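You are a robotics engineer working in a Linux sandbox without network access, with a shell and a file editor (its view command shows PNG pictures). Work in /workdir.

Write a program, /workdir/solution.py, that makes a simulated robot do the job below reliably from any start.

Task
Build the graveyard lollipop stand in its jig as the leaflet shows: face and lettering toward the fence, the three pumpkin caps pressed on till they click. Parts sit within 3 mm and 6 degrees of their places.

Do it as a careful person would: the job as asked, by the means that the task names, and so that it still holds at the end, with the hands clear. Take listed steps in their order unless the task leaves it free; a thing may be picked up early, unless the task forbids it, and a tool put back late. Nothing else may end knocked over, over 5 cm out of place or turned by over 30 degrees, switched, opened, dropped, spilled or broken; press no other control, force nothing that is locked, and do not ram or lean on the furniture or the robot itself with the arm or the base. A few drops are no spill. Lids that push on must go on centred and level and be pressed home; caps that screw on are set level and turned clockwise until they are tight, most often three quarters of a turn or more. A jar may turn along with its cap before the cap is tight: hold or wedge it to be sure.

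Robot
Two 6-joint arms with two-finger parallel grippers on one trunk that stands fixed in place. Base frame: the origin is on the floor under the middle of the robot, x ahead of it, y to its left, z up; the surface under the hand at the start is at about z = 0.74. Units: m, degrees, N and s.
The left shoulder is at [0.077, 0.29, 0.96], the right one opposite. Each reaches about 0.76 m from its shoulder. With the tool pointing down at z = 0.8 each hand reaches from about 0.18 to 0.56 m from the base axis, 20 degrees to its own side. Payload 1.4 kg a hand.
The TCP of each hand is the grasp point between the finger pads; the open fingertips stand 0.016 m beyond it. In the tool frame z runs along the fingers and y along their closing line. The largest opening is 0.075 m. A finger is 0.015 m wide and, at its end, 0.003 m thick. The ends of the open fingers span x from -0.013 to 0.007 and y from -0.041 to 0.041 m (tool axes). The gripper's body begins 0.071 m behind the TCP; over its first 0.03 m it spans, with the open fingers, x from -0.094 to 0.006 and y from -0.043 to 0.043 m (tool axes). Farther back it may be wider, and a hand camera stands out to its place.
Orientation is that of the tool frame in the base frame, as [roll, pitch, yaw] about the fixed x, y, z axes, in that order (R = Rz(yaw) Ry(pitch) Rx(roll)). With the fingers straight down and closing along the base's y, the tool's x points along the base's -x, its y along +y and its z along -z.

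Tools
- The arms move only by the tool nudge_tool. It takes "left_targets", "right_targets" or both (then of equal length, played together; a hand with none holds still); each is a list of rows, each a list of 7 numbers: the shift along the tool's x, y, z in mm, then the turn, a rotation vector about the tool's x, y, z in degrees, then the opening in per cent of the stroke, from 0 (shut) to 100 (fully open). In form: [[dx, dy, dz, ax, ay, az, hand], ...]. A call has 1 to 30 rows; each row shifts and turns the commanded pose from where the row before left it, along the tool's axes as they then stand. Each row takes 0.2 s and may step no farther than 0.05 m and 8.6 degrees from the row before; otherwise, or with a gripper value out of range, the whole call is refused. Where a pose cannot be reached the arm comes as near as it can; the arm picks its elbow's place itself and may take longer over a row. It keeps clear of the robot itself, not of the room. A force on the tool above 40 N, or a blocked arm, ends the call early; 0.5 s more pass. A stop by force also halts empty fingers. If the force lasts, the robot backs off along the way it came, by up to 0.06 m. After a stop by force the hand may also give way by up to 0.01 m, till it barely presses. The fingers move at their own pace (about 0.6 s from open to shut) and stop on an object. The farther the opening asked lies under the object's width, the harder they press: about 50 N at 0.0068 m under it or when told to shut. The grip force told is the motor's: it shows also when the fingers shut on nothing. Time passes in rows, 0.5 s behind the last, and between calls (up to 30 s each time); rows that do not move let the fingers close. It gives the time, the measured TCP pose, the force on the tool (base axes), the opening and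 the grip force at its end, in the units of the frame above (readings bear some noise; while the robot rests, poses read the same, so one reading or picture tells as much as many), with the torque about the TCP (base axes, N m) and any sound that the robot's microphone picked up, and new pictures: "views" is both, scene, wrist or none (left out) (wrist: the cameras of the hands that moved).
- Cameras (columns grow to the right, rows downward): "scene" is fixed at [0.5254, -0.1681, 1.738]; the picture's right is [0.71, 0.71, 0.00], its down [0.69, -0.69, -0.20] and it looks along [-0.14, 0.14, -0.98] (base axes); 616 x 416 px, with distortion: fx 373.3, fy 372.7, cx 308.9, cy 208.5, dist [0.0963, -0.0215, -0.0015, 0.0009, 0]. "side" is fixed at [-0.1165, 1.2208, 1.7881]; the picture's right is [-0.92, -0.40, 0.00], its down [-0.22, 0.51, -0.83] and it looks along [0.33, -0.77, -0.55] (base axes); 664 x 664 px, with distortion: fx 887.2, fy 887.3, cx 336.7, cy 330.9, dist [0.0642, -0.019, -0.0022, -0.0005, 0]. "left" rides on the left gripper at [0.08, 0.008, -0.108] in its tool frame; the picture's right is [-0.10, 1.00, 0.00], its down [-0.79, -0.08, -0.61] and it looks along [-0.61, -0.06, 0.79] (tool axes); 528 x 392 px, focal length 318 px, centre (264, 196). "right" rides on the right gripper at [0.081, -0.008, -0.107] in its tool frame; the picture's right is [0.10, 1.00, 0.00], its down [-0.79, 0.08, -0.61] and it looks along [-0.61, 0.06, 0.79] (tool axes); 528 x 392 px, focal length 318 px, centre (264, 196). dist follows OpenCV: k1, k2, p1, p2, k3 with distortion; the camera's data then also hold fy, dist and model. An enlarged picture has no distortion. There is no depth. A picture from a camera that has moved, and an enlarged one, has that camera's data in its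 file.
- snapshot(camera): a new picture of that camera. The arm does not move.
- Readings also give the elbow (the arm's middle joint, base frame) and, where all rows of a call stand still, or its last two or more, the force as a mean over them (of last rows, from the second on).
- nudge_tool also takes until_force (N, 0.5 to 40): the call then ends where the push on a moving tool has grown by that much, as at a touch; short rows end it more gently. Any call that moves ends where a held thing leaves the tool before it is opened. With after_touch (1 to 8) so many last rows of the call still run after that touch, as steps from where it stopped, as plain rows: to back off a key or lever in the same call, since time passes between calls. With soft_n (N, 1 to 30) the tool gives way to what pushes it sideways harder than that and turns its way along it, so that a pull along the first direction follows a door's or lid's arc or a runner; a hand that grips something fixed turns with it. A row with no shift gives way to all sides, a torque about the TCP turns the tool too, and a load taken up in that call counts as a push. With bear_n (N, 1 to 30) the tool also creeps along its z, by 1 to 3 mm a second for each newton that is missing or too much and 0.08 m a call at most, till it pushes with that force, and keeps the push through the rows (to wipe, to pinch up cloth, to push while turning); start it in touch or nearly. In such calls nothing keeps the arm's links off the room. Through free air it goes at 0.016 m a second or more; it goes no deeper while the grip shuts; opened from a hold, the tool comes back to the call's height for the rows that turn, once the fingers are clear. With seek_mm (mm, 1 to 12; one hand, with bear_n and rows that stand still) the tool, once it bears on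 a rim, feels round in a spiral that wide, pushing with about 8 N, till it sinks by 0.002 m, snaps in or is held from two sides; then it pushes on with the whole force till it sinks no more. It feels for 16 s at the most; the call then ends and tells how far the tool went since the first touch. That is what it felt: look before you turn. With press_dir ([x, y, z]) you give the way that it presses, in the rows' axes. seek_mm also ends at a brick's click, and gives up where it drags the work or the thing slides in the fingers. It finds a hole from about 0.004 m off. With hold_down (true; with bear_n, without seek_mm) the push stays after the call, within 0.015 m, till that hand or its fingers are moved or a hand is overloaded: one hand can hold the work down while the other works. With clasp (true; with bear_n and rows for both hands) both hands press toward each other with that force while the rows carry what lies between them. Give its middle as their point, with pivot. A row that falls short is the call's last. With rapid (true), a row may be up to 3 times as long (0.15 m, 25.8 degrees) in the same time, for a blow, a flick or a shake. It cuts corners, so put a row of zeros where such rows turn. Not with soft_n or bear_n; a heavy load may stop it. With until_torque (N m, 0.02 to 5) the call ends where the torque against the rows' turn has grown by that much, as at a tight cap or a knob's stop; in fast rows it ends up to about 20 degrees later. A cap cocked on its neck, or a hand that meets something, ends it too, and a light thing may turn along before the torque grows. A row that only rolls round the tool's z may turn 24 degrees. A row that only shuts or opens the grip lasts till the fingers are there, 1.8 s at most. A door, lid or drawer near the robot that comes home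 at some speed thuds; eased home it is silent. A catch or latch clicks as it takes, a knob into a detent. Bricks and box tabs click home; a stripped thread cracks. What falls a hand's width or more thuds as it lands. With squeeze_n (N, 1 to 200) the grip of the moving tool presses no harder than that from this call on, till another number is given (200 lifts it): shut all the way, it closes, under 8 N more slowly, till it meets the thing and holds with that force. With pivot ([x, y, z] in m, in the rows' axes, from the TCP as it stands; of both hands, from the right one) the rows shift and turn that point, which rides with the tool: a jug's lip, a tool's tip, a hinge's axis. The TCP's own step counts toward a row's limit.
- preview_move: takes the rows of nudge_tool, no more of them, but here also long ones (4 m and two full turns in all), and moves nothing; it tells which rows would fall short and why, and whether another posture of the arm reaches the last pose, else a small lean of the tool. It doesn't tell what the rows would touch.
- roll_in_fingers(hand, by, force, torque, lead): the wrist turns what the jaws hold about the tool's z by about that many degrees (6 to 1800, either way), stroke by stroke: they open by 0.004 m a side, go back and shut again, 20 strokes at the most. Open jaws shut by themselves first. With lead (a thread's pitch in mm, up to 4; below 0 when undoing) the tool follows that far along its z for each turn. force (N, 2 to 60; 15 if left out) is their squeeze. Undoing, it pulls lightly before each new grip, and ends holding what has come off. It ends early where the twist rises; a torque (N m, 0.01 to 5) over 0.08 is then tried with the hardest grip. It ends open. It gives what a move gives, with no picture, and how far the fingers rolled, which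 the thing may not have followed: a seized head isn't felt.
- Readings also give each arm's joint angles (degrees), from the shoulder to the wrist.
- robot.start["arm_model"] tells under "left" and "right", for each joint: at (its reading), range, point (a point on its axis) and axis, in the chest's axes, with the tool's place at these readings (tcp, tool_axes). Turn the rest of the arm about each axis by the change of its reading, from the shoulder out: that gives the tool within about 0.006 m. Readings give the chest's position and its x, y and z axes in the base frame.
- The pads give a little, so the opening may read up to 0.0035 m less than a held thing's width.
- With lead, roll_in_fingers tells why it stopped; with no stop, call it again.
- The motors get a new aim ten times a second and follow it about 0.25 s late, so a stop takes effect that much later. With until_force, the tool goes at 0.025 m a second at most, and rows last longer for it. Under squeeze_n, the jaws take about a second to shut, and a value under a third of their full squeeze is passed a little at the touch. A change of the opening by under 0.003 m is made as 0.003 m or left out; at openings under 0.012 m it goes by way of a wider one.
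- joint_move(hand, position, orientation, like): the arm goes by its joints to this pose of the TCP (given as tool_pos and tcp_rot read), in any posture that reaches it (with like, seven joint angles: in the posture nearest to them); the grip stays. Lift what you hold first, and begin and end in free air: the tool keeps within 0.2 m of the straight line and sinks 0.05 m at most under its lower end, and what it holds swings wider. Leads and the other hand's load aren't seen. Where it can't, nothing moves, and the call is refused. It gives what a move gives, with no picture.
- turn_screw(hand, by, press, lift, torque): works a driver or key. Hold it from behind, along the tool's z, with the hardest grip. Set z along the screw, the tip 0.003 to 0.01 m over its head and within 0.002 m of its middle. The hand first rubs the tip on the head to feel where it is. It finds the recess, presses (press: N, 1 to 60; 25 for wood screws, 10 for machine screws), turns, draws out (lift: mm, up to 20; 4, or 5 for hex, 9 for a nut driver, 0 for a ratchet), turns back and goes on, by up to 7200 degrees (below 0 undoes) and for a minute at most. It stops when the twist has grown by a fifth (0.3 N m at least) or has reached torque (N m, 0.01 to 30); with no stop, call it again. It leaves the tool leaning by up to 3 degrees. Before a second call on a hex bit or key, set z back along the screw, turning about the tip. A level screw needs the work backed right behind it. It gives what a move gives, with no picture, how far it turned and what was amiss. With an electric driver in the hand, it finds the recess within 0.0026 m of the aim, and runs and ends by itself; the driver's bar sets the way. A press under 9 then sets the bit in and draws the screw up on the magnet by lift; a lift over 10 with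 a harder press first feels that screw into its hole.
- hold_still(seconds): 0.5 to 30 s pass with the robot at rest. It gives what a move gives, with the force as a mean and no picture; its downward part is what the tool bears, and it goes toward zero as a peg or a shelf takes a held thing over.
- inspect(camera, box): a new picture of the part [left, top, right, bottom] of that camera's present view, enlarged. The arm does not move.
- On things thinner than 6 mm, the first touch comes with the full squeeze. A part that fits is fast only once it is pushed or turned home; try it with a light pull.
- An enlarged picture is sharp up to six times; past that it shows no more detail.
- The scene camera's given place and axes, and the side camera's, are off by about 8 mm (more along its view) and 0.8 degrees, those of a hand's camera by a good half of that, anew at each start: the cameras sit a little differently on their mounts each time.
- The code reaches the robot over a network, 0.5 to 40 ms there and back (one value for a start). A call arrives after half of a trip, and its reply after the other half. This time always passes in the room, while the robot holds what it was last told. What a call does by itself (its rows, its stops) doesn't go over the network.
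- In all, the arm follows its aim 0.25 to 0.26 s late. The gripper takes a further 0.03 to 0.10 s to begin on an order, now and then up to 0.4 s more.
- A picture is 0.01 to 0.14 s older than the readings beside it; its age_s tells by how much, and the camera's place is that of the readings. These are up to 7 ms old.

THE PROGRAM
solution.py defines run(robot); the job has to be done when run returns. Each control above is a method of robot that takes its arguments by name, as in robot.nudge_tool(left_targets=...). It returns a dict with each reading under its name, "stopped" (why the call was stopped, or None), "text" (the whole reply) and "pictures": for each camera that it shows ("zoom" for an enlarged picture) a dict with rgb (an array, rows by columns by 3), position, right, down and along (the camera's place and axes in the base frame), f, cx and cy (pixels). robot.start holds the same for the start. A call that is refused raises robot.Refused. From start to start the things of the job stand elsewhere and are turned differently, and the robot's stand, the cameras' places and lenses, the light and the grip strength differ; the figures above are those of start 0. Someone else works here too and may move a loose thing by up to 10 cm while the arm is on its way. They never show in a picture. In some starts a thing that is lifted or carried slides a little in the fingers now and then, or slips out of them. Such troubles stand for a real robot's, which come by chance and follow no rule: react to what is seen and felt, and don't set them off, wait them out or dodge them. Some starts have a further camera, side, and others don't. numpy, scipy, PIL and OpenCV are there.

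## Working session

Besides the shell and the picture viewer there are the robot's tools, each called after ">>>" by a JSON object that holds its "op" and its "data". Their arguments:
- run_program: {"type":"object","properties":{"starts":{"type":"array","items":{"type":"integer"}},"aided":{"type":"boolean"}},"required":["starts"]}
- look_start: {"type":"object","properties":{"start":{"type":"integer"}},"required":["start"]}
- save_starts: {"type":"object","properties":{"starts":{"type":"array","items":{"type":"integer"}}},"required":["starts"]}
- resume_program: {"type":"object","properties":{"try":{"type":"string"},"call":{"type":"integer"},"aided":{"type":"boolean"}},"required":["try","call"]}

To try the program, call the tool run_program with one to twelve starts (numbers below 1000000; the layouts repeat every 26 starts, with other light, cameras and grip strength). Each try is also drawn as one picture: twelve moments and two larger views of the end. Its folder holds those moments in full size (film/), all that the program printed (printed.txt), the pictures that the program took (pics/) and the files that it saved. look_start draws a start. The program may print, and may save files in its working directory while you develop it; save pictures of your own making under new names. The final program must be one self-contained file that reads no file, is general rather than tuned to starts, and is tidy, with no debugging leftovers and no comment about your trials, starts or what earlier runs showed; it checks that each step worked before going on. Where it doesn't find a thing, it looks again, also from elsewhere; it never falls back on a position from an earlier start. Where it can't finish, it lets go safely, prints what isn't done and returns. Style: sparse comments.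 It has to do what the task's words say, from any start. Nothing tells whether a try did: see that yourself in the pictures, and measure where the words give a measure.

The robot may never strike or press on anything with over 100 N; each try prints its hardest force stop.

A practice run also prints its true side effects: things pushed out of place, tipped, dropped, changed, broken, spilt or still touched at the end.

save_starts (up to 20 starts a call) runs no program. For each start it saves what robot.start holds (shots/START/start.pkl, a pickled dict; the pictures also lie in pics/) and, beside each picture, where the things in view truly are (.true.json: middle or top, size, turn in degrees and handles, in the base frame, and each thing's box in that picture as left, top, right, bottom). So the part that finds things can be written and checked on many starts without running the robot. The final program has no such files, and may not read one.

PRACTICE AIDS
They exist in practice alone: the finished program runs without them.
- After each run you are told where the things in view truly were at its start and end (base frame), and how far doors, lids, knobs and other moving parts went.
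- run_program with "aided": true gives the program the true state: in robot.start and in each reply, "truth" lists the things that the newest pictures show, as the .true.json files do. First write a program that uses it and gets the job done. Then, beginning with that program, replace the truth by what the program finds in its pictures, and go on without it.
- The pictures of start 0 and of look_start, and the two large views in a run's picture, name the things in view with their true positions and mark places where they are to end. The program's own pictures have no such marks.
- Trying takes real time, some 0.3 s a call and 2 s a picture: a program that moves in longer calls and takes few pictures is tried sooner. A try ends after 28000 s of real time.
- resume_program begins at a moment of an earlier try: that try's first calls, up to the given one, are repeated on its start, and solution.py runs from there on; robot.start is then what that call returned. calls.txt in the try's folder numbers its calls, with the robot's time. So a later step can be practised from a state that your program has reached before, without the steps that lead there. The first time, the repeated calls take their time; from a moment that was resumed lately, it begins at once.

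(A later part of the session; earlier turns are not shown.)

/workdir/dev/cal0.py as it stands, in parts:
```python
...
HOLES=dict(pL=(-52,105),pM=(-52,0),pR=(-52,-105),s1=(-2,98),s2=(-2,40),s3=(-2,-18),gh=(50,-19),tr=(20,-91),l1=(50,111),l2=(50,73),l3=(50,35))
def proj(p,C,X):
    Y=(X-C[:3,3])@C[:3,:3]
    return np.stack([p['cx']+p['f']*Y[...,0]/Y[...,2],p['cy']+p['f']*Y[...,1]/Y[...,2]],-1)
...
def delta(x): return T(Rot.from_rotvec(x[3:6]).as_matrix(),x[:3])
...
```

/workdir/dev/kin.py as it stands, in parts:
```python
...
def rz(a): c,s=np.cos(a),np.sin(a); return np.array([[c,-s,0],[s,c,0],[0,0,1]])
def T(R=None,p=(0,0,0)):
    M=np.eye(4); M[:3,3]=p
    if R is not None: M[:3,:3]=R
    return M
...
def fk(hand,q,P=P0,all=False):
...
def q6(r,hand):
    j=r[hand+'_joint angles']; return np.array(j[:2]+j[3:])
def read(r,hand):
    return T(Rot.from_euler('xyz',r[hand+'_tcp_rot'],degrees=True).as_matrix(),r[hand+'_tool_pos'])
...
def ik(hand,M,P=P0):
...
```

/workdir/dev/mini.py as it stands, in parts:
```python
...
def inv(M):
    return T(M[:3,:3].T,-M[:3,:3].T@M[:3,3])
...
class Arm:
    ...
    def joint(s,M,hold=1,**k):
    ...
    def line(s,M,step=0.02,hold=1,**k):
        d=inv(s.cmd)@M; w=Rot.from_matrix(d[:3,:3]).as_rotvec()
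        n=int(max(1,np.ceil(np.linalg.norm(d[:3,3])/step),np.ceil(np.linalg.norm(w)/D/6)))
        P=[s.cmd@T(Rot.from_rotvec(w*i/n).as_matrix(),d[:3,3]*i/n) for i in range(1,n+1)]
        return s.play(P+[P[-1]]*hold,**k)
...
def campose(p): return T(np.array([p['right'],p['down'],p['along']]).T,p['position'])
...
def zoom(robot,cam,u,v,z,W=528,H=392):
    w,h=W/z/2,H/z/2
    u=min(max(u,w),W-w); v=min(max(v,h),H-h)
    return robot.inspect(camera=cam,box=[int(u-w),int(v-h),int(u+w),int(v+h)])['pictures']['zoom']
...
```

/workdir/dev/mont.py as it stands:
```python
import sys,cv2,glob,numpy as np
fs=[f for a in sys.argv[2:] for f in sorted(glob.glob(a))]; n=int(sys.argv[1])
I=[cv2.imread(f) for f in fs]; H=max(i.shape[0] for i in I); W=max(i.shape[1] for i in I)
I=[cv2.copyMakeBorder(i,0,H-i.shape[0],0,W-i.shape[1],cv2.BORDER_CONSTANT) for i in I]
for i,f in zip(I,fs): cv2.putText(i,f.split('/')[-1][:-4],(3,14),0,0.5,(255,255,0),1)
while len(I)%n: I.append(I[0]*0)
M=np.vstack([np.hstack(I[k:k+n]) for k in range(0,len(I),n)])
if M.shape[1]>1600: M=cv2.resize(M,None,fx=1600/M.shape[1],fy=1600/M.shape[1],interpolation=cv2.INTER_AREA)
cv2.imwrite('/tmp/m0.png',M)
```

View /tmp/m0.png

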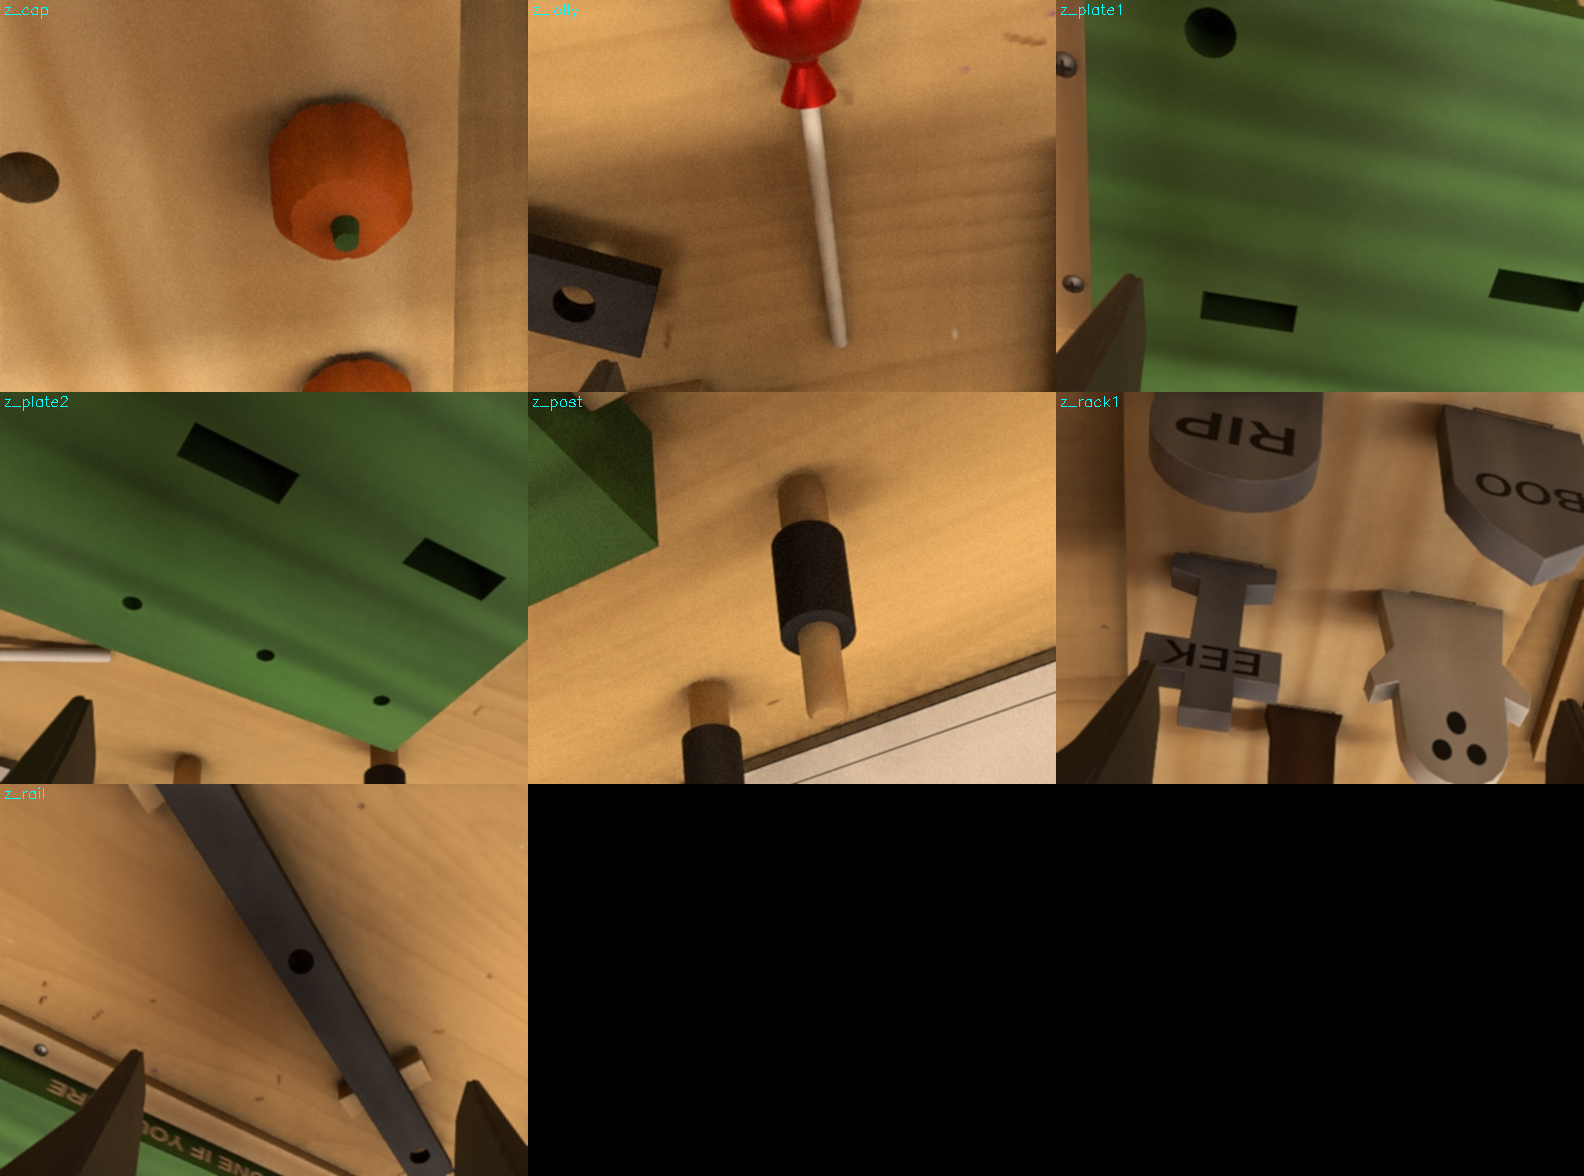

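```bash
cd /workdir/dev; cat > cal1.py <<'E'
import pickle,sys,cv2
from cal0 import *
names=list(HOLES)
def geom0():
    g=np.array([v for k in names for v in HOLES[k]]+[5.2,2.5,5,13,70,130,0,0],float); return g
def loops(g):
    X=[];Nn=[];K=[]
    rp,rl,sa,sb,ox,oy,cx,cy=g[22:]
    def rect(c,a,b,n,m,sg,k):
        for s in (1,-1):
            for t in np.linspace(-0.75,0.75,n): X.append((c[0]+s*a,c[1]+t*b,0)); Nn.append((s,0,0)); K.append(k)
            for t in np.linspace(-0.55,0.55,m): X.append((c[0]+t*a,c[1]+s*b,0)); Nn.append((0,s,0)); K.append(k)
    for i,k in enumerate(names):
        c=g[2*i:2*i+2]
        if k[0] in 'pl':
            r=rp if k[0]=='p' else rl
            for t in np.arange(0,6.28,6.2832/(16 if k[0]=='p' else 8)):
                X.append((c[0]+r*np.cos(t),c[1]+r*np.sin(t),0)); Nn.append((np.cos(t),np.sin(t),0)); K.append(0)
        else: rect(c,sa,sb,8,3,1,0)
    rect((cx,cy),ox,oy,30,16,1,1)
    return np.array(X)/1000,np.array(Nn,float),np.array(K)
def match(p,C,g,reach):
    X,N,K=loops(g); U=proj(p,C,X); Tt=np.cross(N,[0,0,1.])
    t=proj(p,C,X+Tt*1e-4)-U; n=np.stack([t[:,1],-t[:,0]],1); n/=np.linalg.norm(n,axis=1)[:,None]
    n*=np.sign(((proj(p,C,X+N*1e-4)-U)*n).sum(1))[:,None]
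    im=cv2.GaussianBlur(p['rgb'].astype(np.float32),(0,0),0.6)
    s=np.arange(-reach-3,reach+3.01,0.25); P=(U[:,None]+s[None,:,None]*n[:,None]-0.5).astype(np.float32)
    F=cv2.remap(im,P[...,0],P[...,1],cv2.INTER_CUBIC)
    gr=F[:,4:]-F[:,:-4]; s2=s[2:-2]
    E=np.where(K[:,None]==0,gr[...,1],np.linalg.norm(gr,axis=2)); E[:,:10]=0;E[:,-10:]=0
    j=E.argmax(1); i=np.arange(len(j)); j=np.clip(j,10,E.shape[1]-11)
    W=np.stack([E[i,j+d] for d in range(-4,5)],1); W=np.maximum(W-0.5*W[:,4:5],0)+1e-9
    off=s2[j]+(W*np.arange(-4,5)*0.25).sum(1)/W.sum(1)
    top=np.where(K[:,None]==0,F[i,j+2+9],F[i,j+2-9]); 
    good=(top[:,1]>1.1*top[:,0])&(top[:,1]>1.3*top[:,2])&(E[i,j]>5)&(U>6).all(1)&(U<[522,386]).all(1)
    return good,n,(U*n).sum(1)+off
def res(p,C,X,m):
    good,n,d=m; return ((proj(p,C,X)*n).sum(1)-d)[good]
def refine(p,C,g,reaches=(3,2,1.5)):
    X=loops(g)[0]
    for reach in reaches:
        m=match(p,C,g,reach)
        o=least_squares(lambda x:res(p,C@delta(x),X,m),np.zeros(6),loss='cauchy',f_scale=0.25,x_scale=[1e-3]*3+[5e-3]*3); C=C@delta(o.x)
    return C,m,o
if __name__=='__main__':
    L=[l for l in pickle.load(open('/tmp/L0.pkl','rb'))[1:] if 'C' in l]
    plate=T(rz(0),(0.49,-0.02,0.764)); g=geom0()
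    for l in L: l['Cp']=inv(plate)@l['C']
    for it in range(8):
        for l in L: l['Cp'],l['m'],l['o']=refine(l['pic'],l['Cp'],g,(3,2,1.5) if it==0 else (1.5,))
        def f(g):
            X=loops(g)[0]
            return np.concatenate([res(l['pic'],l['Cp'],X,l['m']) for l in L]+[100*(g[[0,1,4,5]]-[-52,105,-52,-105])])
        o=least_squares(f,g,loss='cauchy',f_scale=0.25); g=o.x
        print(np.median(np.abs(o.fun)))
    print({k:np.round(g[2*i:2*i+2],2).tolist() for i,k in enumerate(names)},np.round(g[22:],2))
    pickle.dump((L,g),open('/tmp/L1.pkl','wb'))
E
time python3 cal1.py
```

```text
0.13577960081105545
0.11796470273395698
0.11450235340105053
0.11394692735126455
0.11308825850207427
0.11337410238937196
0.11246215152013406
0.11197192113758092
{'pL': [-51.74, 105.08], 'pM': [-51.77, -0.08], 'pR': [-51.83, -105.35], 's1': [-1.66, 98.04], 's2': [-1.67, 39.99], 's3': [-1.64, -18.14], 'gh': [50.47, -18.15], 'tr': [20.42, -90.34], 'l1': [50.26, 112.06], 'l2': [50.31, 74.04], 'l3': [50.4, 35.96]} [ 4.7600e+00  2.0400e+00  4.2300e+00  1.1910e+01  7.0020e+01  1.3005e+02
  1.0000e-02 -1.3000e-01]
real	0m7.596s
user	0m10.925s
sys	0m0.359s
```

```bash
cd /workdir/dev; cat > cal2.py <<'E'
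from cal1 import *
L,g=pickle.load(open('/tmp/L1.pkl','rb'))
d0=pickle.load(open('../shots/0/start.pkl','rb'))
TC={h:np.mean([inv(read(l['r'],h))@campose(l['pic']) for l in L if l['hand']==h],0) for h in ('left','right')}
for h in TC:
    TC[h][:3,:3]=Rot.from_matrix(TC[h][:3,:3]).as_matrix(); print(h,np.round(TC[h][:3,3],5),np.round(Rot.from_matrix(TC[h][:3,:3]).as_rotvec(),4),np.round(Rot.from_matrix(TC[h][:3,:3]).as_euler('xyz',degrees=True),2))
def axes(h,q):
    s=1 if h=='right' else -1
    M,F=fk(h,q,all=True)
    return M,F,[s*F[0][:3,2],F[1][:3,1],F[2][:3,1],F[3][:3,1],s*F[4][:3,0],s*F[5][:3,2]]
def grav(h,q):
    M,F,ax=axes(h,q)
    ms=[(1,1.47,(0,0,0.13)),(2,0.98,(-0.054,0,0.12)),(3,0.47,(0,0,0.055)),(4,0.4,(0,0,0.0)),(5,0.7,(0.01,0,0.07))]
    t=np.zeros(6)
    for j in range(6):
        for k,m,c in ms:
            if k>=j: t[j]+=ax[j]@np.cross((F[k]@np.r_[c,1])[:3]-F[j][:3,3],[0,0,-9.81*m])
    return t
prev={'left':np.array([-10,-25,110,80,90,0.]),'right':np.array([0,-25,110,80,90,0.])}
A=pickle.load(open('/tmp/L0.pkl','rb'))[1:]
dirs={}
for l in A:
    h=l['hand']; q=q6(l['r'],h); dirs[l['r']['clock']]=np.tanh((q-prev[h])/1.0); prev[h]=q
for l in L:
    h=l['hand']; C=campose(l['pic']); C[:3,:3]=Rot.from_matrix(C[:3,:3]).as_matrix()
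    l['q']=ik(h,C@inv(TC[h])); l['t']=grav(h,l['q']); l['dir']=dirs[l['r']['clock']]
    J=l['o'].jac; H=J.T@J/0.25**2; Cv=np.linalg.inv(H)+np.diag([1e-4]*3+[3e-4]*3)**2; l['W']=np.linalg.cholesky(np.linalg.inv(Cv)).T
def err(x,l):
    y=x[4+(l['hand']=='right')*30:][:30]
    q=l['q']+y[:6]+y[12:18]*l['t']+y[18:24]*l['dir']+y[24:30]*np.tanh(l['t']/0.1)
    C=inv(T(rz(x[2]),(x[0],x[1],x[3])))@fk(l['hand'],q)@TC[l['hand']]@delta(y[6:12])
    e=inv(l['Cp'])@C
    return np.r_[e[:3,3],Rot.from_matrix(e[:3,:3]).as_rotvec()]
for use in ([0,0,0],[1,0,0],[1,1,0],[1,1,1]):
    sg=np.r_[[3]*6,[0.004]*3,[0.008]*3,[1e-6+use[0]*1]*6,[1e-6+use[1]*1]*6,[1e-6+use[2]*1]*6]; sg=np.r_[0.05,0.05,0.1,0.01,sg,sg]
    x0=np.zeros(64); x0[:4]=0.49,-0.02,0,0.764
    o=least_squares(lambda z:np.r_[np.concatenate([l['W']@err(x0+z*sg,l) for l in L]),z],np.zeros(64),loss='soft_l1'); x=x0+o.x*sg
    E=np.array([err(x,l) for l in L])
    print(use,o.cost,np.round(E.std(0)*([1000]*3+[57.3]*3),2),np.round(x[:4],4))
    for a in (4,34): print('  off',np.round(x[a:a+6],2),'mount',np.round(x[a+6:a+12]*([1000]*3+[57.3]*3),2),'\n  comp',np.round(x[a+12:a+18],3),'dir',np.round(x[a+18:a+24],2),'sgn',np.round(x[a+24:a+30],2))
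print(np.round(np.array([l['t'] for l in L])[:8],2))
E
time python3 cal2.py
```

```text
left [ 0.07972  0.00795 -0.10732] [-0.4968 -0.551   1.6028] [-3.788e+01 -7.000e-02  9.572e+01]
right [ 0.07945 -0.00769 -0.10762] [-0.5331 -0.4872  1.4165] [-37.84  -0.11  84.52]
[0, 0, 0] 892.8773972587089 [0.78 1.15 0.67 0.15 0.12 0.11] [ 0.5013 -0.0252  0.0175  0.7668]
  off [-0.64  0.16  0.27  1.2   1.26 -3.4 ] mount [-4.39 -5.58  1.21 -0.1   0.19  0.41] 
  comp [-0. -0. -0.  0. -0. -0.] dir [-0. -0.  0. -0.  0. -0.] sgn [-0.  0.  0. -0.  0.  0.]
  off [ 0.38  0.01  0.85 -1.22 -0.65  3.14] mount [ 0.18  6.45 -4.37 -0.37  0.05  0.1 ] 
  comp [-0.  0.  0.  0.  0.  0.] dir [-0. -0.  0.  0.  0.  0.] sgn [-0.  0.  0. -0. -0. -0.]
[1, 0, 0] 842.2829019264257 [0.77 1.14 0.61 0.15 0.11 0.1 ] [ 0.501  -0.0256  0.0176  0.7678]
  off [-0.58  0.08  0.64  1.29  1.26 -3.36] mount [-4.39 -5.25  1.05 -0.12  0.19  0.42] 
  comp [-0.     0.006 -0.088  0.138  0.1    4.177] dir [-0. -0.  0. -0.  0. -0.] sgn [-0.  0.  0.  0.  0. -0.]
  off [ 0.38 -0.7  -0.87 -0.97 -0.67  3.13] mount [-0.02  5.69 -3.83 -0.42  0.03  0.09] 
  comp [-0.     0.05   0.288  0.284  0.021 -2.677] dir [-0. -0.  0. -0. -0.  0.] sgn [ 0. -0.  0.  0. -0. -0.]
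[1, 1, 0] 520.8267304704057 [0.63 1.05 0.49 0.14 0.1  0.08] [ 0.5021 -0.0266  0.0111  0.7694]
  off [-0.55  0.33 -0.77  1.51  1.31 -3.71] mount [-3.58 -4.13  0.53 -0.07  0.1   0.28] 
  comp [-0.     0.008  0.071  0.079 -0.024 -0.408] dir [-0.13 -0.    0.04 -0.01 -0.02 -0.06] sgn [-0. -0.  0.  0. -0. -0.]
  off [ 0.23 -0.91 -1.   -0.72 -0.66  3.35] mount [ 0.49  6.29 -4.13 -0.4  -0.02  0.03] 
  comp [ 0.     0.079  0.238  0.432  0.056 -3.851] dir [-0.06 -0.05  0.02  0.01 -0.04 -0.02] sgn [-0.  0. -0.  0.  0.  0.]
[1, 1, 1] 511.2404716123276 [0.62 1.01 0.48 0.13 0.09 0.08] [ 0.502  -0.0268  0.011   0.7693]
  off [-0.53  0.29 -0.67  1.33  1.32 -3.7 ] mount [-3.6  -4.25  0.69 -0.07  0.1   0.29] 
  comp [ 0.     0.009  0.065  0.105 -0.507 -0.011] dir [-0.13 -0.    0.04 -0.01 -0.02 -0.06] sgn [ 0.    0.03 -0.07  0.18  0.09 -0.12]
  off [ 0.22 -0.78 -0.87 -0.77 -0.66  3.34] mount [ 0.4   6.35 -4.35 -0.42 -0.02  0.04] 
  comp [ 0.     0.078  0.235  0.403 -1.279 -0.047] dir [-0.07 -0.05  0.02  0.02 -0.04 -0.02] sgn [ 0.   -0.08 -0.09  0.04  0.2  -0.59]
[[ 0.000e+00  9.940e+00  5.480e+00  3.600e-01 -0.000e+00  1.000e-02]
 [ 0.000e+00  1.003e+01  5.510e+00  3.800e-01 -2.000e-02  1.000e-02]
 [ 0.000e+00  1.097e+01  5.430e+00  3.000e-01 -0.000e+00 -1.000e-02]
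 [ 0.000e+00  8.790e+00  5.580e+00  5.400e-01 -1.000e-01  0.000e+00]
 [ 0.000e+00  1.073e+01  5.500e+00  4.300e-01 -1.500e-01  1.000e-02]
 [ 0.000e+00  1.240e+01  5.310e+00  2.200e-01 -2.000e-02  0.000e+00]
 [ 0.000e+00  1.051e+01  5.440e+00  3.600e-01 -1.000e-02 -0.000e+00]
 [ 0.000e+00  6.350e+00  5.600e+00  8.000e-01 -3.000e-02 -1.000e-02]]
real	0m51.975s
user	1m2.529s
sys	0m0.096s
```

```bash
cd /workdir/dev
cat > cal_s0.py <<'E'
OFF=dict(left=np.array([-0.64,0.16,0.27,1.2,1.26,-3.4]),right=np.array([0.38,0.01,0.85,-1.22,-0.65,3.14]))
MNT=dict(left=np.array([-4.39,-5.58,1.21,-0.1,0.19,0.41]),right=np.array([0.18,6.45,-4.37,-0.37,0.05,0.1]))
TC0=dict(left=T(Rot.from_euler('xyz',[-37.88,-0.07,95.72],degrees=True).as_matrix(),[0.07972,0.00795,-0.10732]),right=T(Rot.from_euler('xyz',[-37.84,-0.11,84.52],degrees=True).as_matrix(),[0.07945,-0.00769,-0.10762]))
TCC={h:TC0[h]@T(Rot.from_rotvec(MNT[h][3:]*D).as_matrix(),MNT[h][:3]/1000) for h in TC0}
def true(h,M): return fk(h,ik(h,M)+OFF[h])
def aim(h,M): return fk(h,ik(h,M)-OFF[h])
E
cat > exp3.py <<'E'
def run(robot):
    A={h:Arm(robot,h) for h in ('left','right')}
    park=dict(left=fk('left',[-10,-25,110,80,90,0]),right=fk('right',[0,-25,110,80,90,0]))
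    for h in A: A[h].joint(park[h])
    log=[]
    L=pose([0.33,0.22,0.97],-90,50,0); print(ik('left',L))
    A['left'].joint(aim('left',L))
    for name,roll,grip,z in (('a',0,100,0.90),('b',-90,100,0.90),('c',-90,0,0.90),('d',90,30,0.90),('e',0,0,0.90)):
        A['right'].grip=grip
        r=A['right'].joint(aim('right',pose([0.30,-0.13,z],0,0,roll)),hold=4)
        p=robot.snapshot(camera='left')['pictures']['left']
        C=true('left',read(r,'left'))@TCC['left']; R=true('right',read(r,'right'))
        u,v=proj(p,C,(R@[-0.02,0,-0.04,1])[:3])
        q=zoom(robot,'left',u,v,2.4)
        s=robot.snapshot(camera='side')['pictures']['side']
        log.append((name,p,q,C,R,s,robot.snapshot(camera='right')['pictures']['right'],r['right_grip_width']))
        cv2.imwrite('z_%s.png'%name,q['rgb'][::-1,::-1,::-1]); cv2.imwrite('z_%s0.png'%name,p['rgb'][::-1,::-1,::-1])
    pickle.dump(log,open('log.pkl','wb'))
E
cat kin.py mini.py cal_s0.py exp3.py > ../solution.py
```

```text
(no output)
```

>>> {"op": "run_program", "data": {"starts": [0]}}

```text
start 0: the program ran to its end; ended at 28 s after 28 calls; force stops 0; side effects: none; picture: runs/008_start0/film.png
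truly, at the start (base frame, m): pegged tree half middle [0.513, -0.289, 0.816], turned -101.0 degrees; forked tree half middle [0.579, -0.302, 0.817], turned -101.0 degrees; round gravestone middle [0.368, -0.301, 0.782], turned -101.0 degrees; cross gravestone middle [0.436, -0.315, 0.788], turned -101.0 degrees; pointed gravestone middle [0.383, -0.223, 0.786], turned -101.0 degrees; plywood ghost middle [0.452, -0.236, 0.796], turned -101.0 degrees; fence post middle [0.65, 0.058, 0.768], turned 169.0 degrees; fence post middle [0.199, 0.049, 0.768], turned -145.0 degrees; fence post middle [0.6, 0.112, 0.768], turned 70.0 degrees; fence rail middle [0.33, -0.042, 0.756], turned -118.0 degrees; yellow ball lollipop middle [0.2, 0.219, 0.748], turned -161.0 degrees; purple ball lollipop middle [0.625, -0.036, 0.748], turned 20.0 degrees; red ball lollipop middle [0.361, 0.11, 0.748], turned -96.0 degrees; pumpkin cap middle [0.404, 0.293, 0.771], turned -95.0 degrees; pumpkin cap middle [0.468, 0.288, 0.771], turned -95.0 degrees; pumpkin cap middle [0.533, 0.282, 0.771], turned -95.0 degrees
truly, at the end (base frame, m): pegged tree half middle [0.513, -0.289, 0.816], turned -101.0 degrees; forked tree half middle [0.579, -0.302, 0.817], turned -101.0 degrees; round gravestone middle [0.368, -0.301, 0.782], turned -101.0 degrees; cross gravestone middle [0.436, -0.315, 0.788], turned -101.0 degrees; pointed gravestone middle [0.383, -0.223, 0.786], turned -101.0 degrees; plywood ghost middle [0.452, -0.236, 0.796], turned -101.0 degrees; fence post middle [0.65, 0.058, 0.768], turned 169.0 degrees; fence post middle [0.199, 0.049, 0.768], turned -145.0 degrees; fence post middle [0.6, 0.112, 0.768], turned 70.0 degrees; fence rail middle [0.33, -0.042, 0.756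], turned -118.0 degrees; yellow ball lollipop middle [0.2, 0.219, 0.748], turned -161.0 degrees; purple ball lollipop middle [0.625, -0.036, 0.748], turned 20.0 degrees; red ball lollipop middle [0.361, 0.11, 0.748], turned -96.0 degrees; pumpkin cap middle [0.404, 0.293, 0.771], turned -95.0 degrees; pumpkin cap middle [0.468, 0.288, 0.771], turned -95.0 degrees; pumpkin cap middle [0.533, 0.282, 0.771], turned -95.0 degrees
[ -4.08097838   1.69291923 111.05875267  72.09613598  40.17282223
 -96.33370753]
```

```bash
cd /workdir; d=$(ls -d runs/* | tail -1); python3 dev/mont.py 3 "$d/z_[abd]0.png" "$d/z_[abc].png"
```

```text
(no output)
```

View /tmp/m0.png

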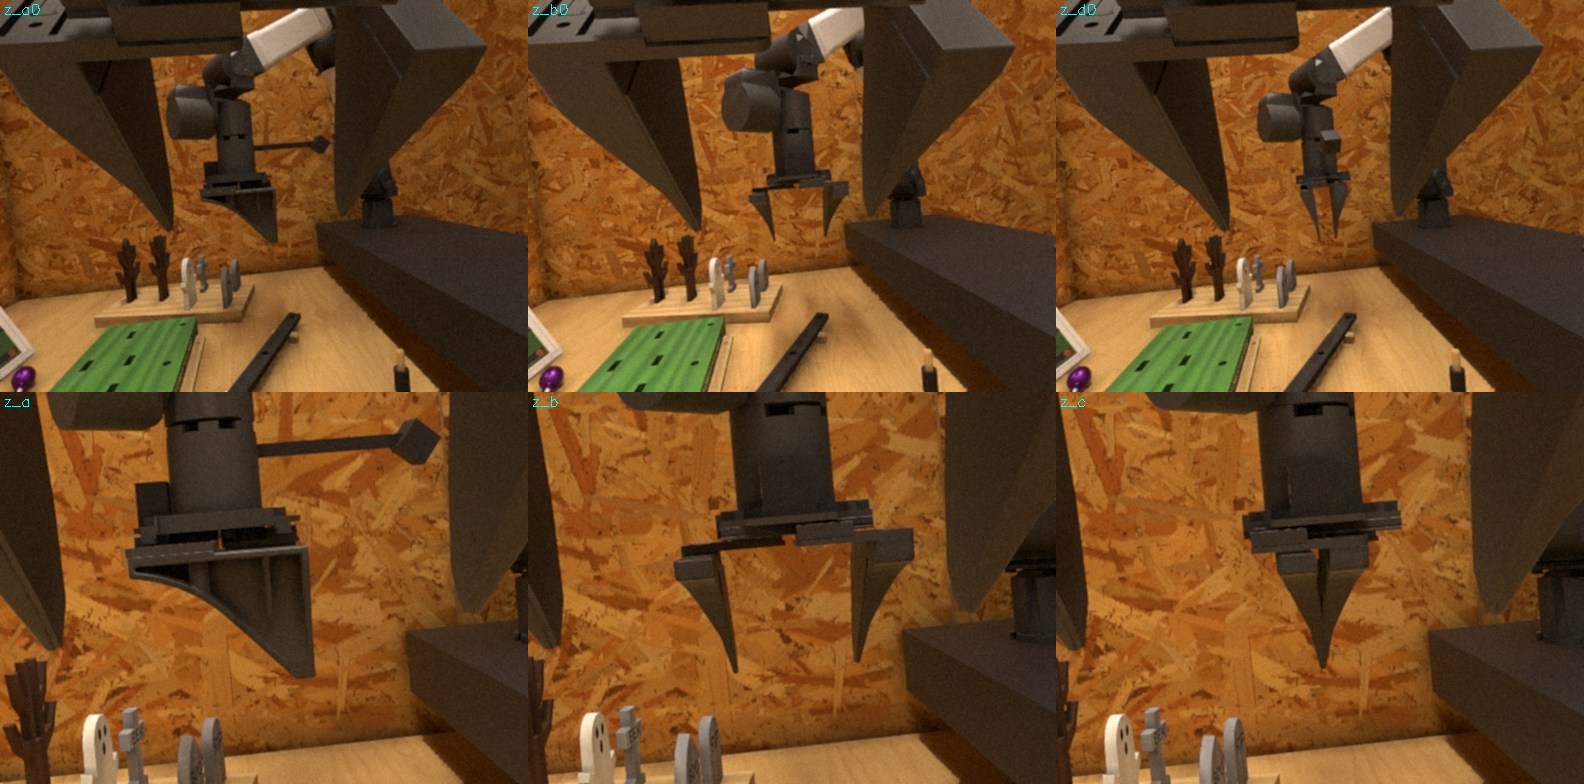

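```bash
cd /workdir/dev; cat > rect.py <<'E'
from cal0 import *
def rect(p,C,F,ax,rng,sc=4,lev=0,step=10,gain=1.0):
    (a0,a1),(b0,b1)=rng
    a,b=np.meshgrid(np.arange(a0,a1,1/sc),np.arange(b0,b1,1/sc) if b1>b0 else np.arange(b0,b1,-1/sc))
    X=np.full(a.shape+(3,),lev,float); X[...,ax[0]]=a; X[...,ax[1]]=b
    U=(proj(p,C,X/1000@F[:3,:3].T+F[:3,3])-0.5).astype(np.float32)
    im=cv2.remap(p['rgb'][:,:,::-1].copy(),U[...,0],U[...,1],cv2.INTER_CUBIC)
    im=(255*(im/255)**(1/gain)).astype(np.uint8); o=im.copy()
    for x in range(int(np.ceil(a0/step))*step,int(a1),step):
        u=int(round((x-a0)*sc)); cv2.line(o,(u,0),(u,2000),(255,255,0),1)
        if x%(2*step)==0: cv2.putText(im,str(x),(u+1,10),0,0.35,(255,255,255),1)
    for y in range(int(np.ceil(min(b0,b1)/step))*step,int(max(b0,b1)),step):
        v=int(round(abs(y-b0)*sc)); cv2.line(o,(0,v),(2000,v),(255,255,0),1)
        if y%(2*step)==0: cv2.putText(im,str(y),(0,v-1),0,0.35,(255,255,255),1)
    return cv2.addWeighted(im,0.78,o,0.22,0)
if __name__=='__main__':
    L={l[0]:l for l in pickle.load(open('../runs/008_start0/log.pkl','rb'))}
    a=rect(L['e'][2],L['e'][3],L['e'][4],(0,2),((-130,115),(-160,30)),3,0,gain=1.6)
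    b=rect(L['b'][2],L['b'][3],L['b'][4],(1,2),((-100,100),(-160,30)),3,-5,gain=1.6)
    c=rect(L['a'][1],L['a'][3],L['a'][4],(0,2),((-165,325),(-330,50)),1.5,0,20,gain=1.6)
    d=rect(L['d'][2],L['d'][3],L['d'][4],(1,2),((-100,100),(-160,30)),3,0,gain=1.6)
    cv2.imwrite('/tmp/m0.png',np.vstack([np.hstack([a,b]),np.hstack([c,d])])); print([l[7] for l in L.values()])
E
python3 rect.py
```

```text
[0.075, 0.075, 0.0, 0.022, 0.0]
```

View /tmp/m0.png

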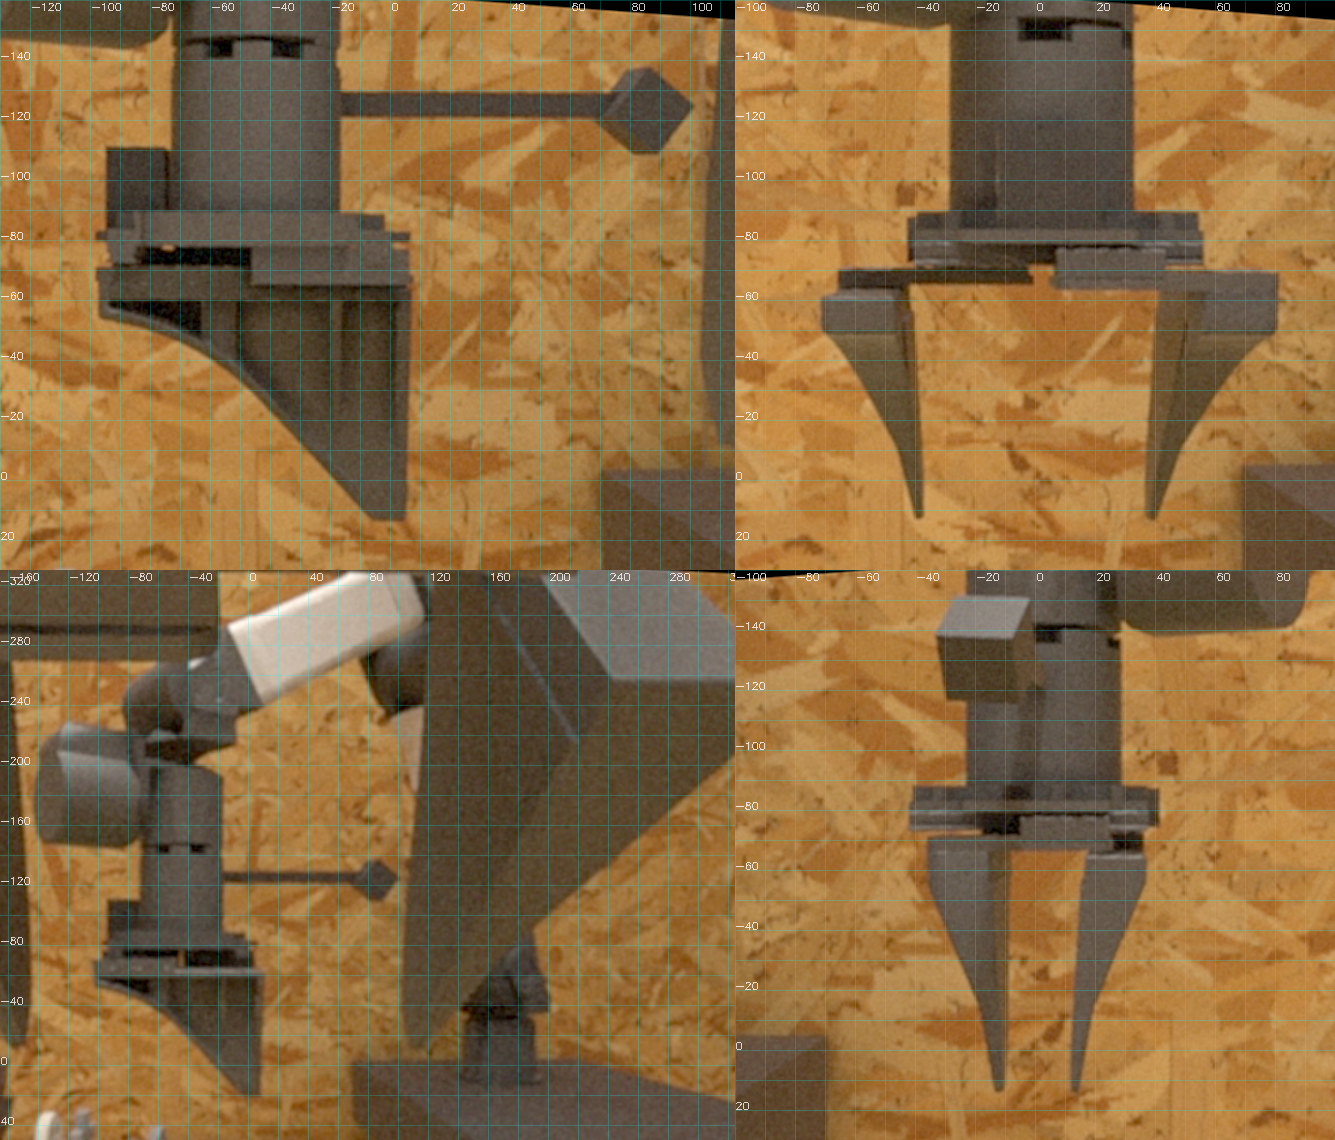

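```bash
cd /workdir/dev
cat > exp4.py <<'E'
def run(robot):
    A={h:Arm(robot,h) for h in ('left','right')}
    park=dict(left=fk('left',[-10,-25,110,80,90,0]),right=fk('right',[0,-25,110,80,90,0]))
    for h in A: A[h].joint(park[h])
    log=[]
    for k,(p0,yaw,tilt,names) in enumerate((([0.42,-0.27,0.99],-11,15,(0,1)),([0.33,-0.26,0.90],-11,28,(2,3,4,5)),([0.46,-0.14,0.93],-60,25,(0,1)))):
        r=A['right'].joint(aim('right',pose(p0,yaw,tilt)),hold=2,views='wrist'); p=r['pictures']['right']
        C=true('right',read(r,'right'))@TCC['right']
        for n in names:
            t=robot.start['truth'][n]
            u,v=proj(p,C,np.array(t['centre'])+[0,0,0.007])
            q=zoom(robot,'right',u,v,2.4 if n<2 else 3)
            log.append((t,q,C)); cv2.imwrite('z_%d%d.png'%(k,n),q['rgb'][::-1,::-1,::-1])
    pickle.dump(log,open('log.pkl','wb'))
E
cat kin.py mini.py cal_s0.py exp4.py > ../solution.py
```

```text
(no output)
```

>>> {"op": "run_program", "data": {"starts": [0], "aided": true}}

```text
start 0: the program ran to its end; ended at 11 s after 13 calls; force stops 0; side effects: none; picture: runs/009_start0/film.png
truly, at the start (base frame, m): pegged tree half middle [0.513, -0.289, 0.816], turned -101.0 degrees; forked tree half middle [0.579, -0.302, 0.817], turned -101.0 degrees; round gravestone middle [0.368, -0.301, 0.782], turned -101.0 degrees; cross gravestone middle [0.436, -0.315, 0.788], turned -101.0 degrees; pointed gravestone middle [0.383, -0.223, 0.786], turned -101.0 degrees; plywood ghost middle [0.452, -0.236, 0.796], turned -101.0 degrees; fence post middle [0.65, 0.058, 0.768], turned 169.0 degrees; fence post middle [0.199, 0.049, 0.768], turned -145.0 degrees; fence post middle [0.6, 0.112, 0.768], turned 70.0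 degrees; fence rail middle [0.33, -0.042, 0.756], turned -118.0 degrees; yellow ball lollipop middle [0.2, 0.219, 0.748], turned -161.0 degrees; purple ball lollipop middle [0.625, -0.036, 0.748], turned 20.0 degrees; red ball lollipop middle [0.361, 0.11, 0.748], turned -96.0 degrees; pumpkin cap middle [0.404, 0.293, 0.771], turned -95.0 degrees; pumpkin cap middle [0.468, 0.288, 0.771], turned -95.0 degrees; pumpkin cap middle [0.533, 0.282, 0.771], turned -95.0 degrees
truly, at the end (base frame, m): pegged tree half middle [0.513, -0.289, 0.816], turned -101.0 degrees; forked tree half middle [0.579, -0.302, 0.817], turned -101.0 degrees; round gravestone middle [0.368, -0.301, 0.782], turned -101.0 degrees; cross gravestone middle [0.436, -0.315, 0.788], turned -101.0 degrees; pointed gravestone middle [0.383, -0.223, 0.786], turned -101.0 degrees; plywood ghost middle [0.452, -0.236, 0.796], turned -101.0 degrees; fence post middle [0.65, 0.058, 0.768], turned 169.0 degrees; fence post middle [0.199, 0.049, 0.768], turned -145.0 degrees; fence post middle [0.6, 0.112, 0.768], turned 70.0 degrees; fence rail middle [0.33, -0.042, 0.756], turned -118.0 degrees; yellow ball lollipop middle [0.2, 0.219, 0.748], turned -161.0 degrees; purple ball lollipop middle [0.625, -0.036, 0.748], turned 20.0 degrees; red ball lollipop middle [0.361, 0.11, 0.748], turned -96.0 degrees; pumpkin cap middle [0.404, 0.293, 0.771], turned -95.0 degrees; pumpkin cap middle [0.468, 0.288, 0.771], turned -95.0 degrees; pumpkin cap middle [0.533, 0.282, 0.771], turned -95.0 degrees
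```

```bash
cd /workdir/dev; python3 - <<'E'
from rect import *
import glob
L=pickle.load(open(sorted(glob.glob('../runs/*'))[-1]+'/log.pkl','rb'))
I=[]
for t,q,C in L:
    F=T(rz((t['yaw']+90)*D),[*t['centre'][:2],0.760])
    I.append(rect(q,C,F,(1,2),((-48,48),(135,-10)),4,-4.5,gain=1.8))
cv2.imwrite('/tmp/m0.png',np.vstack([np.hstack([I[0],I[1],I[6],I[7]]),np.hstack(I[2:6])]))
E
```

```text
(no output)
```

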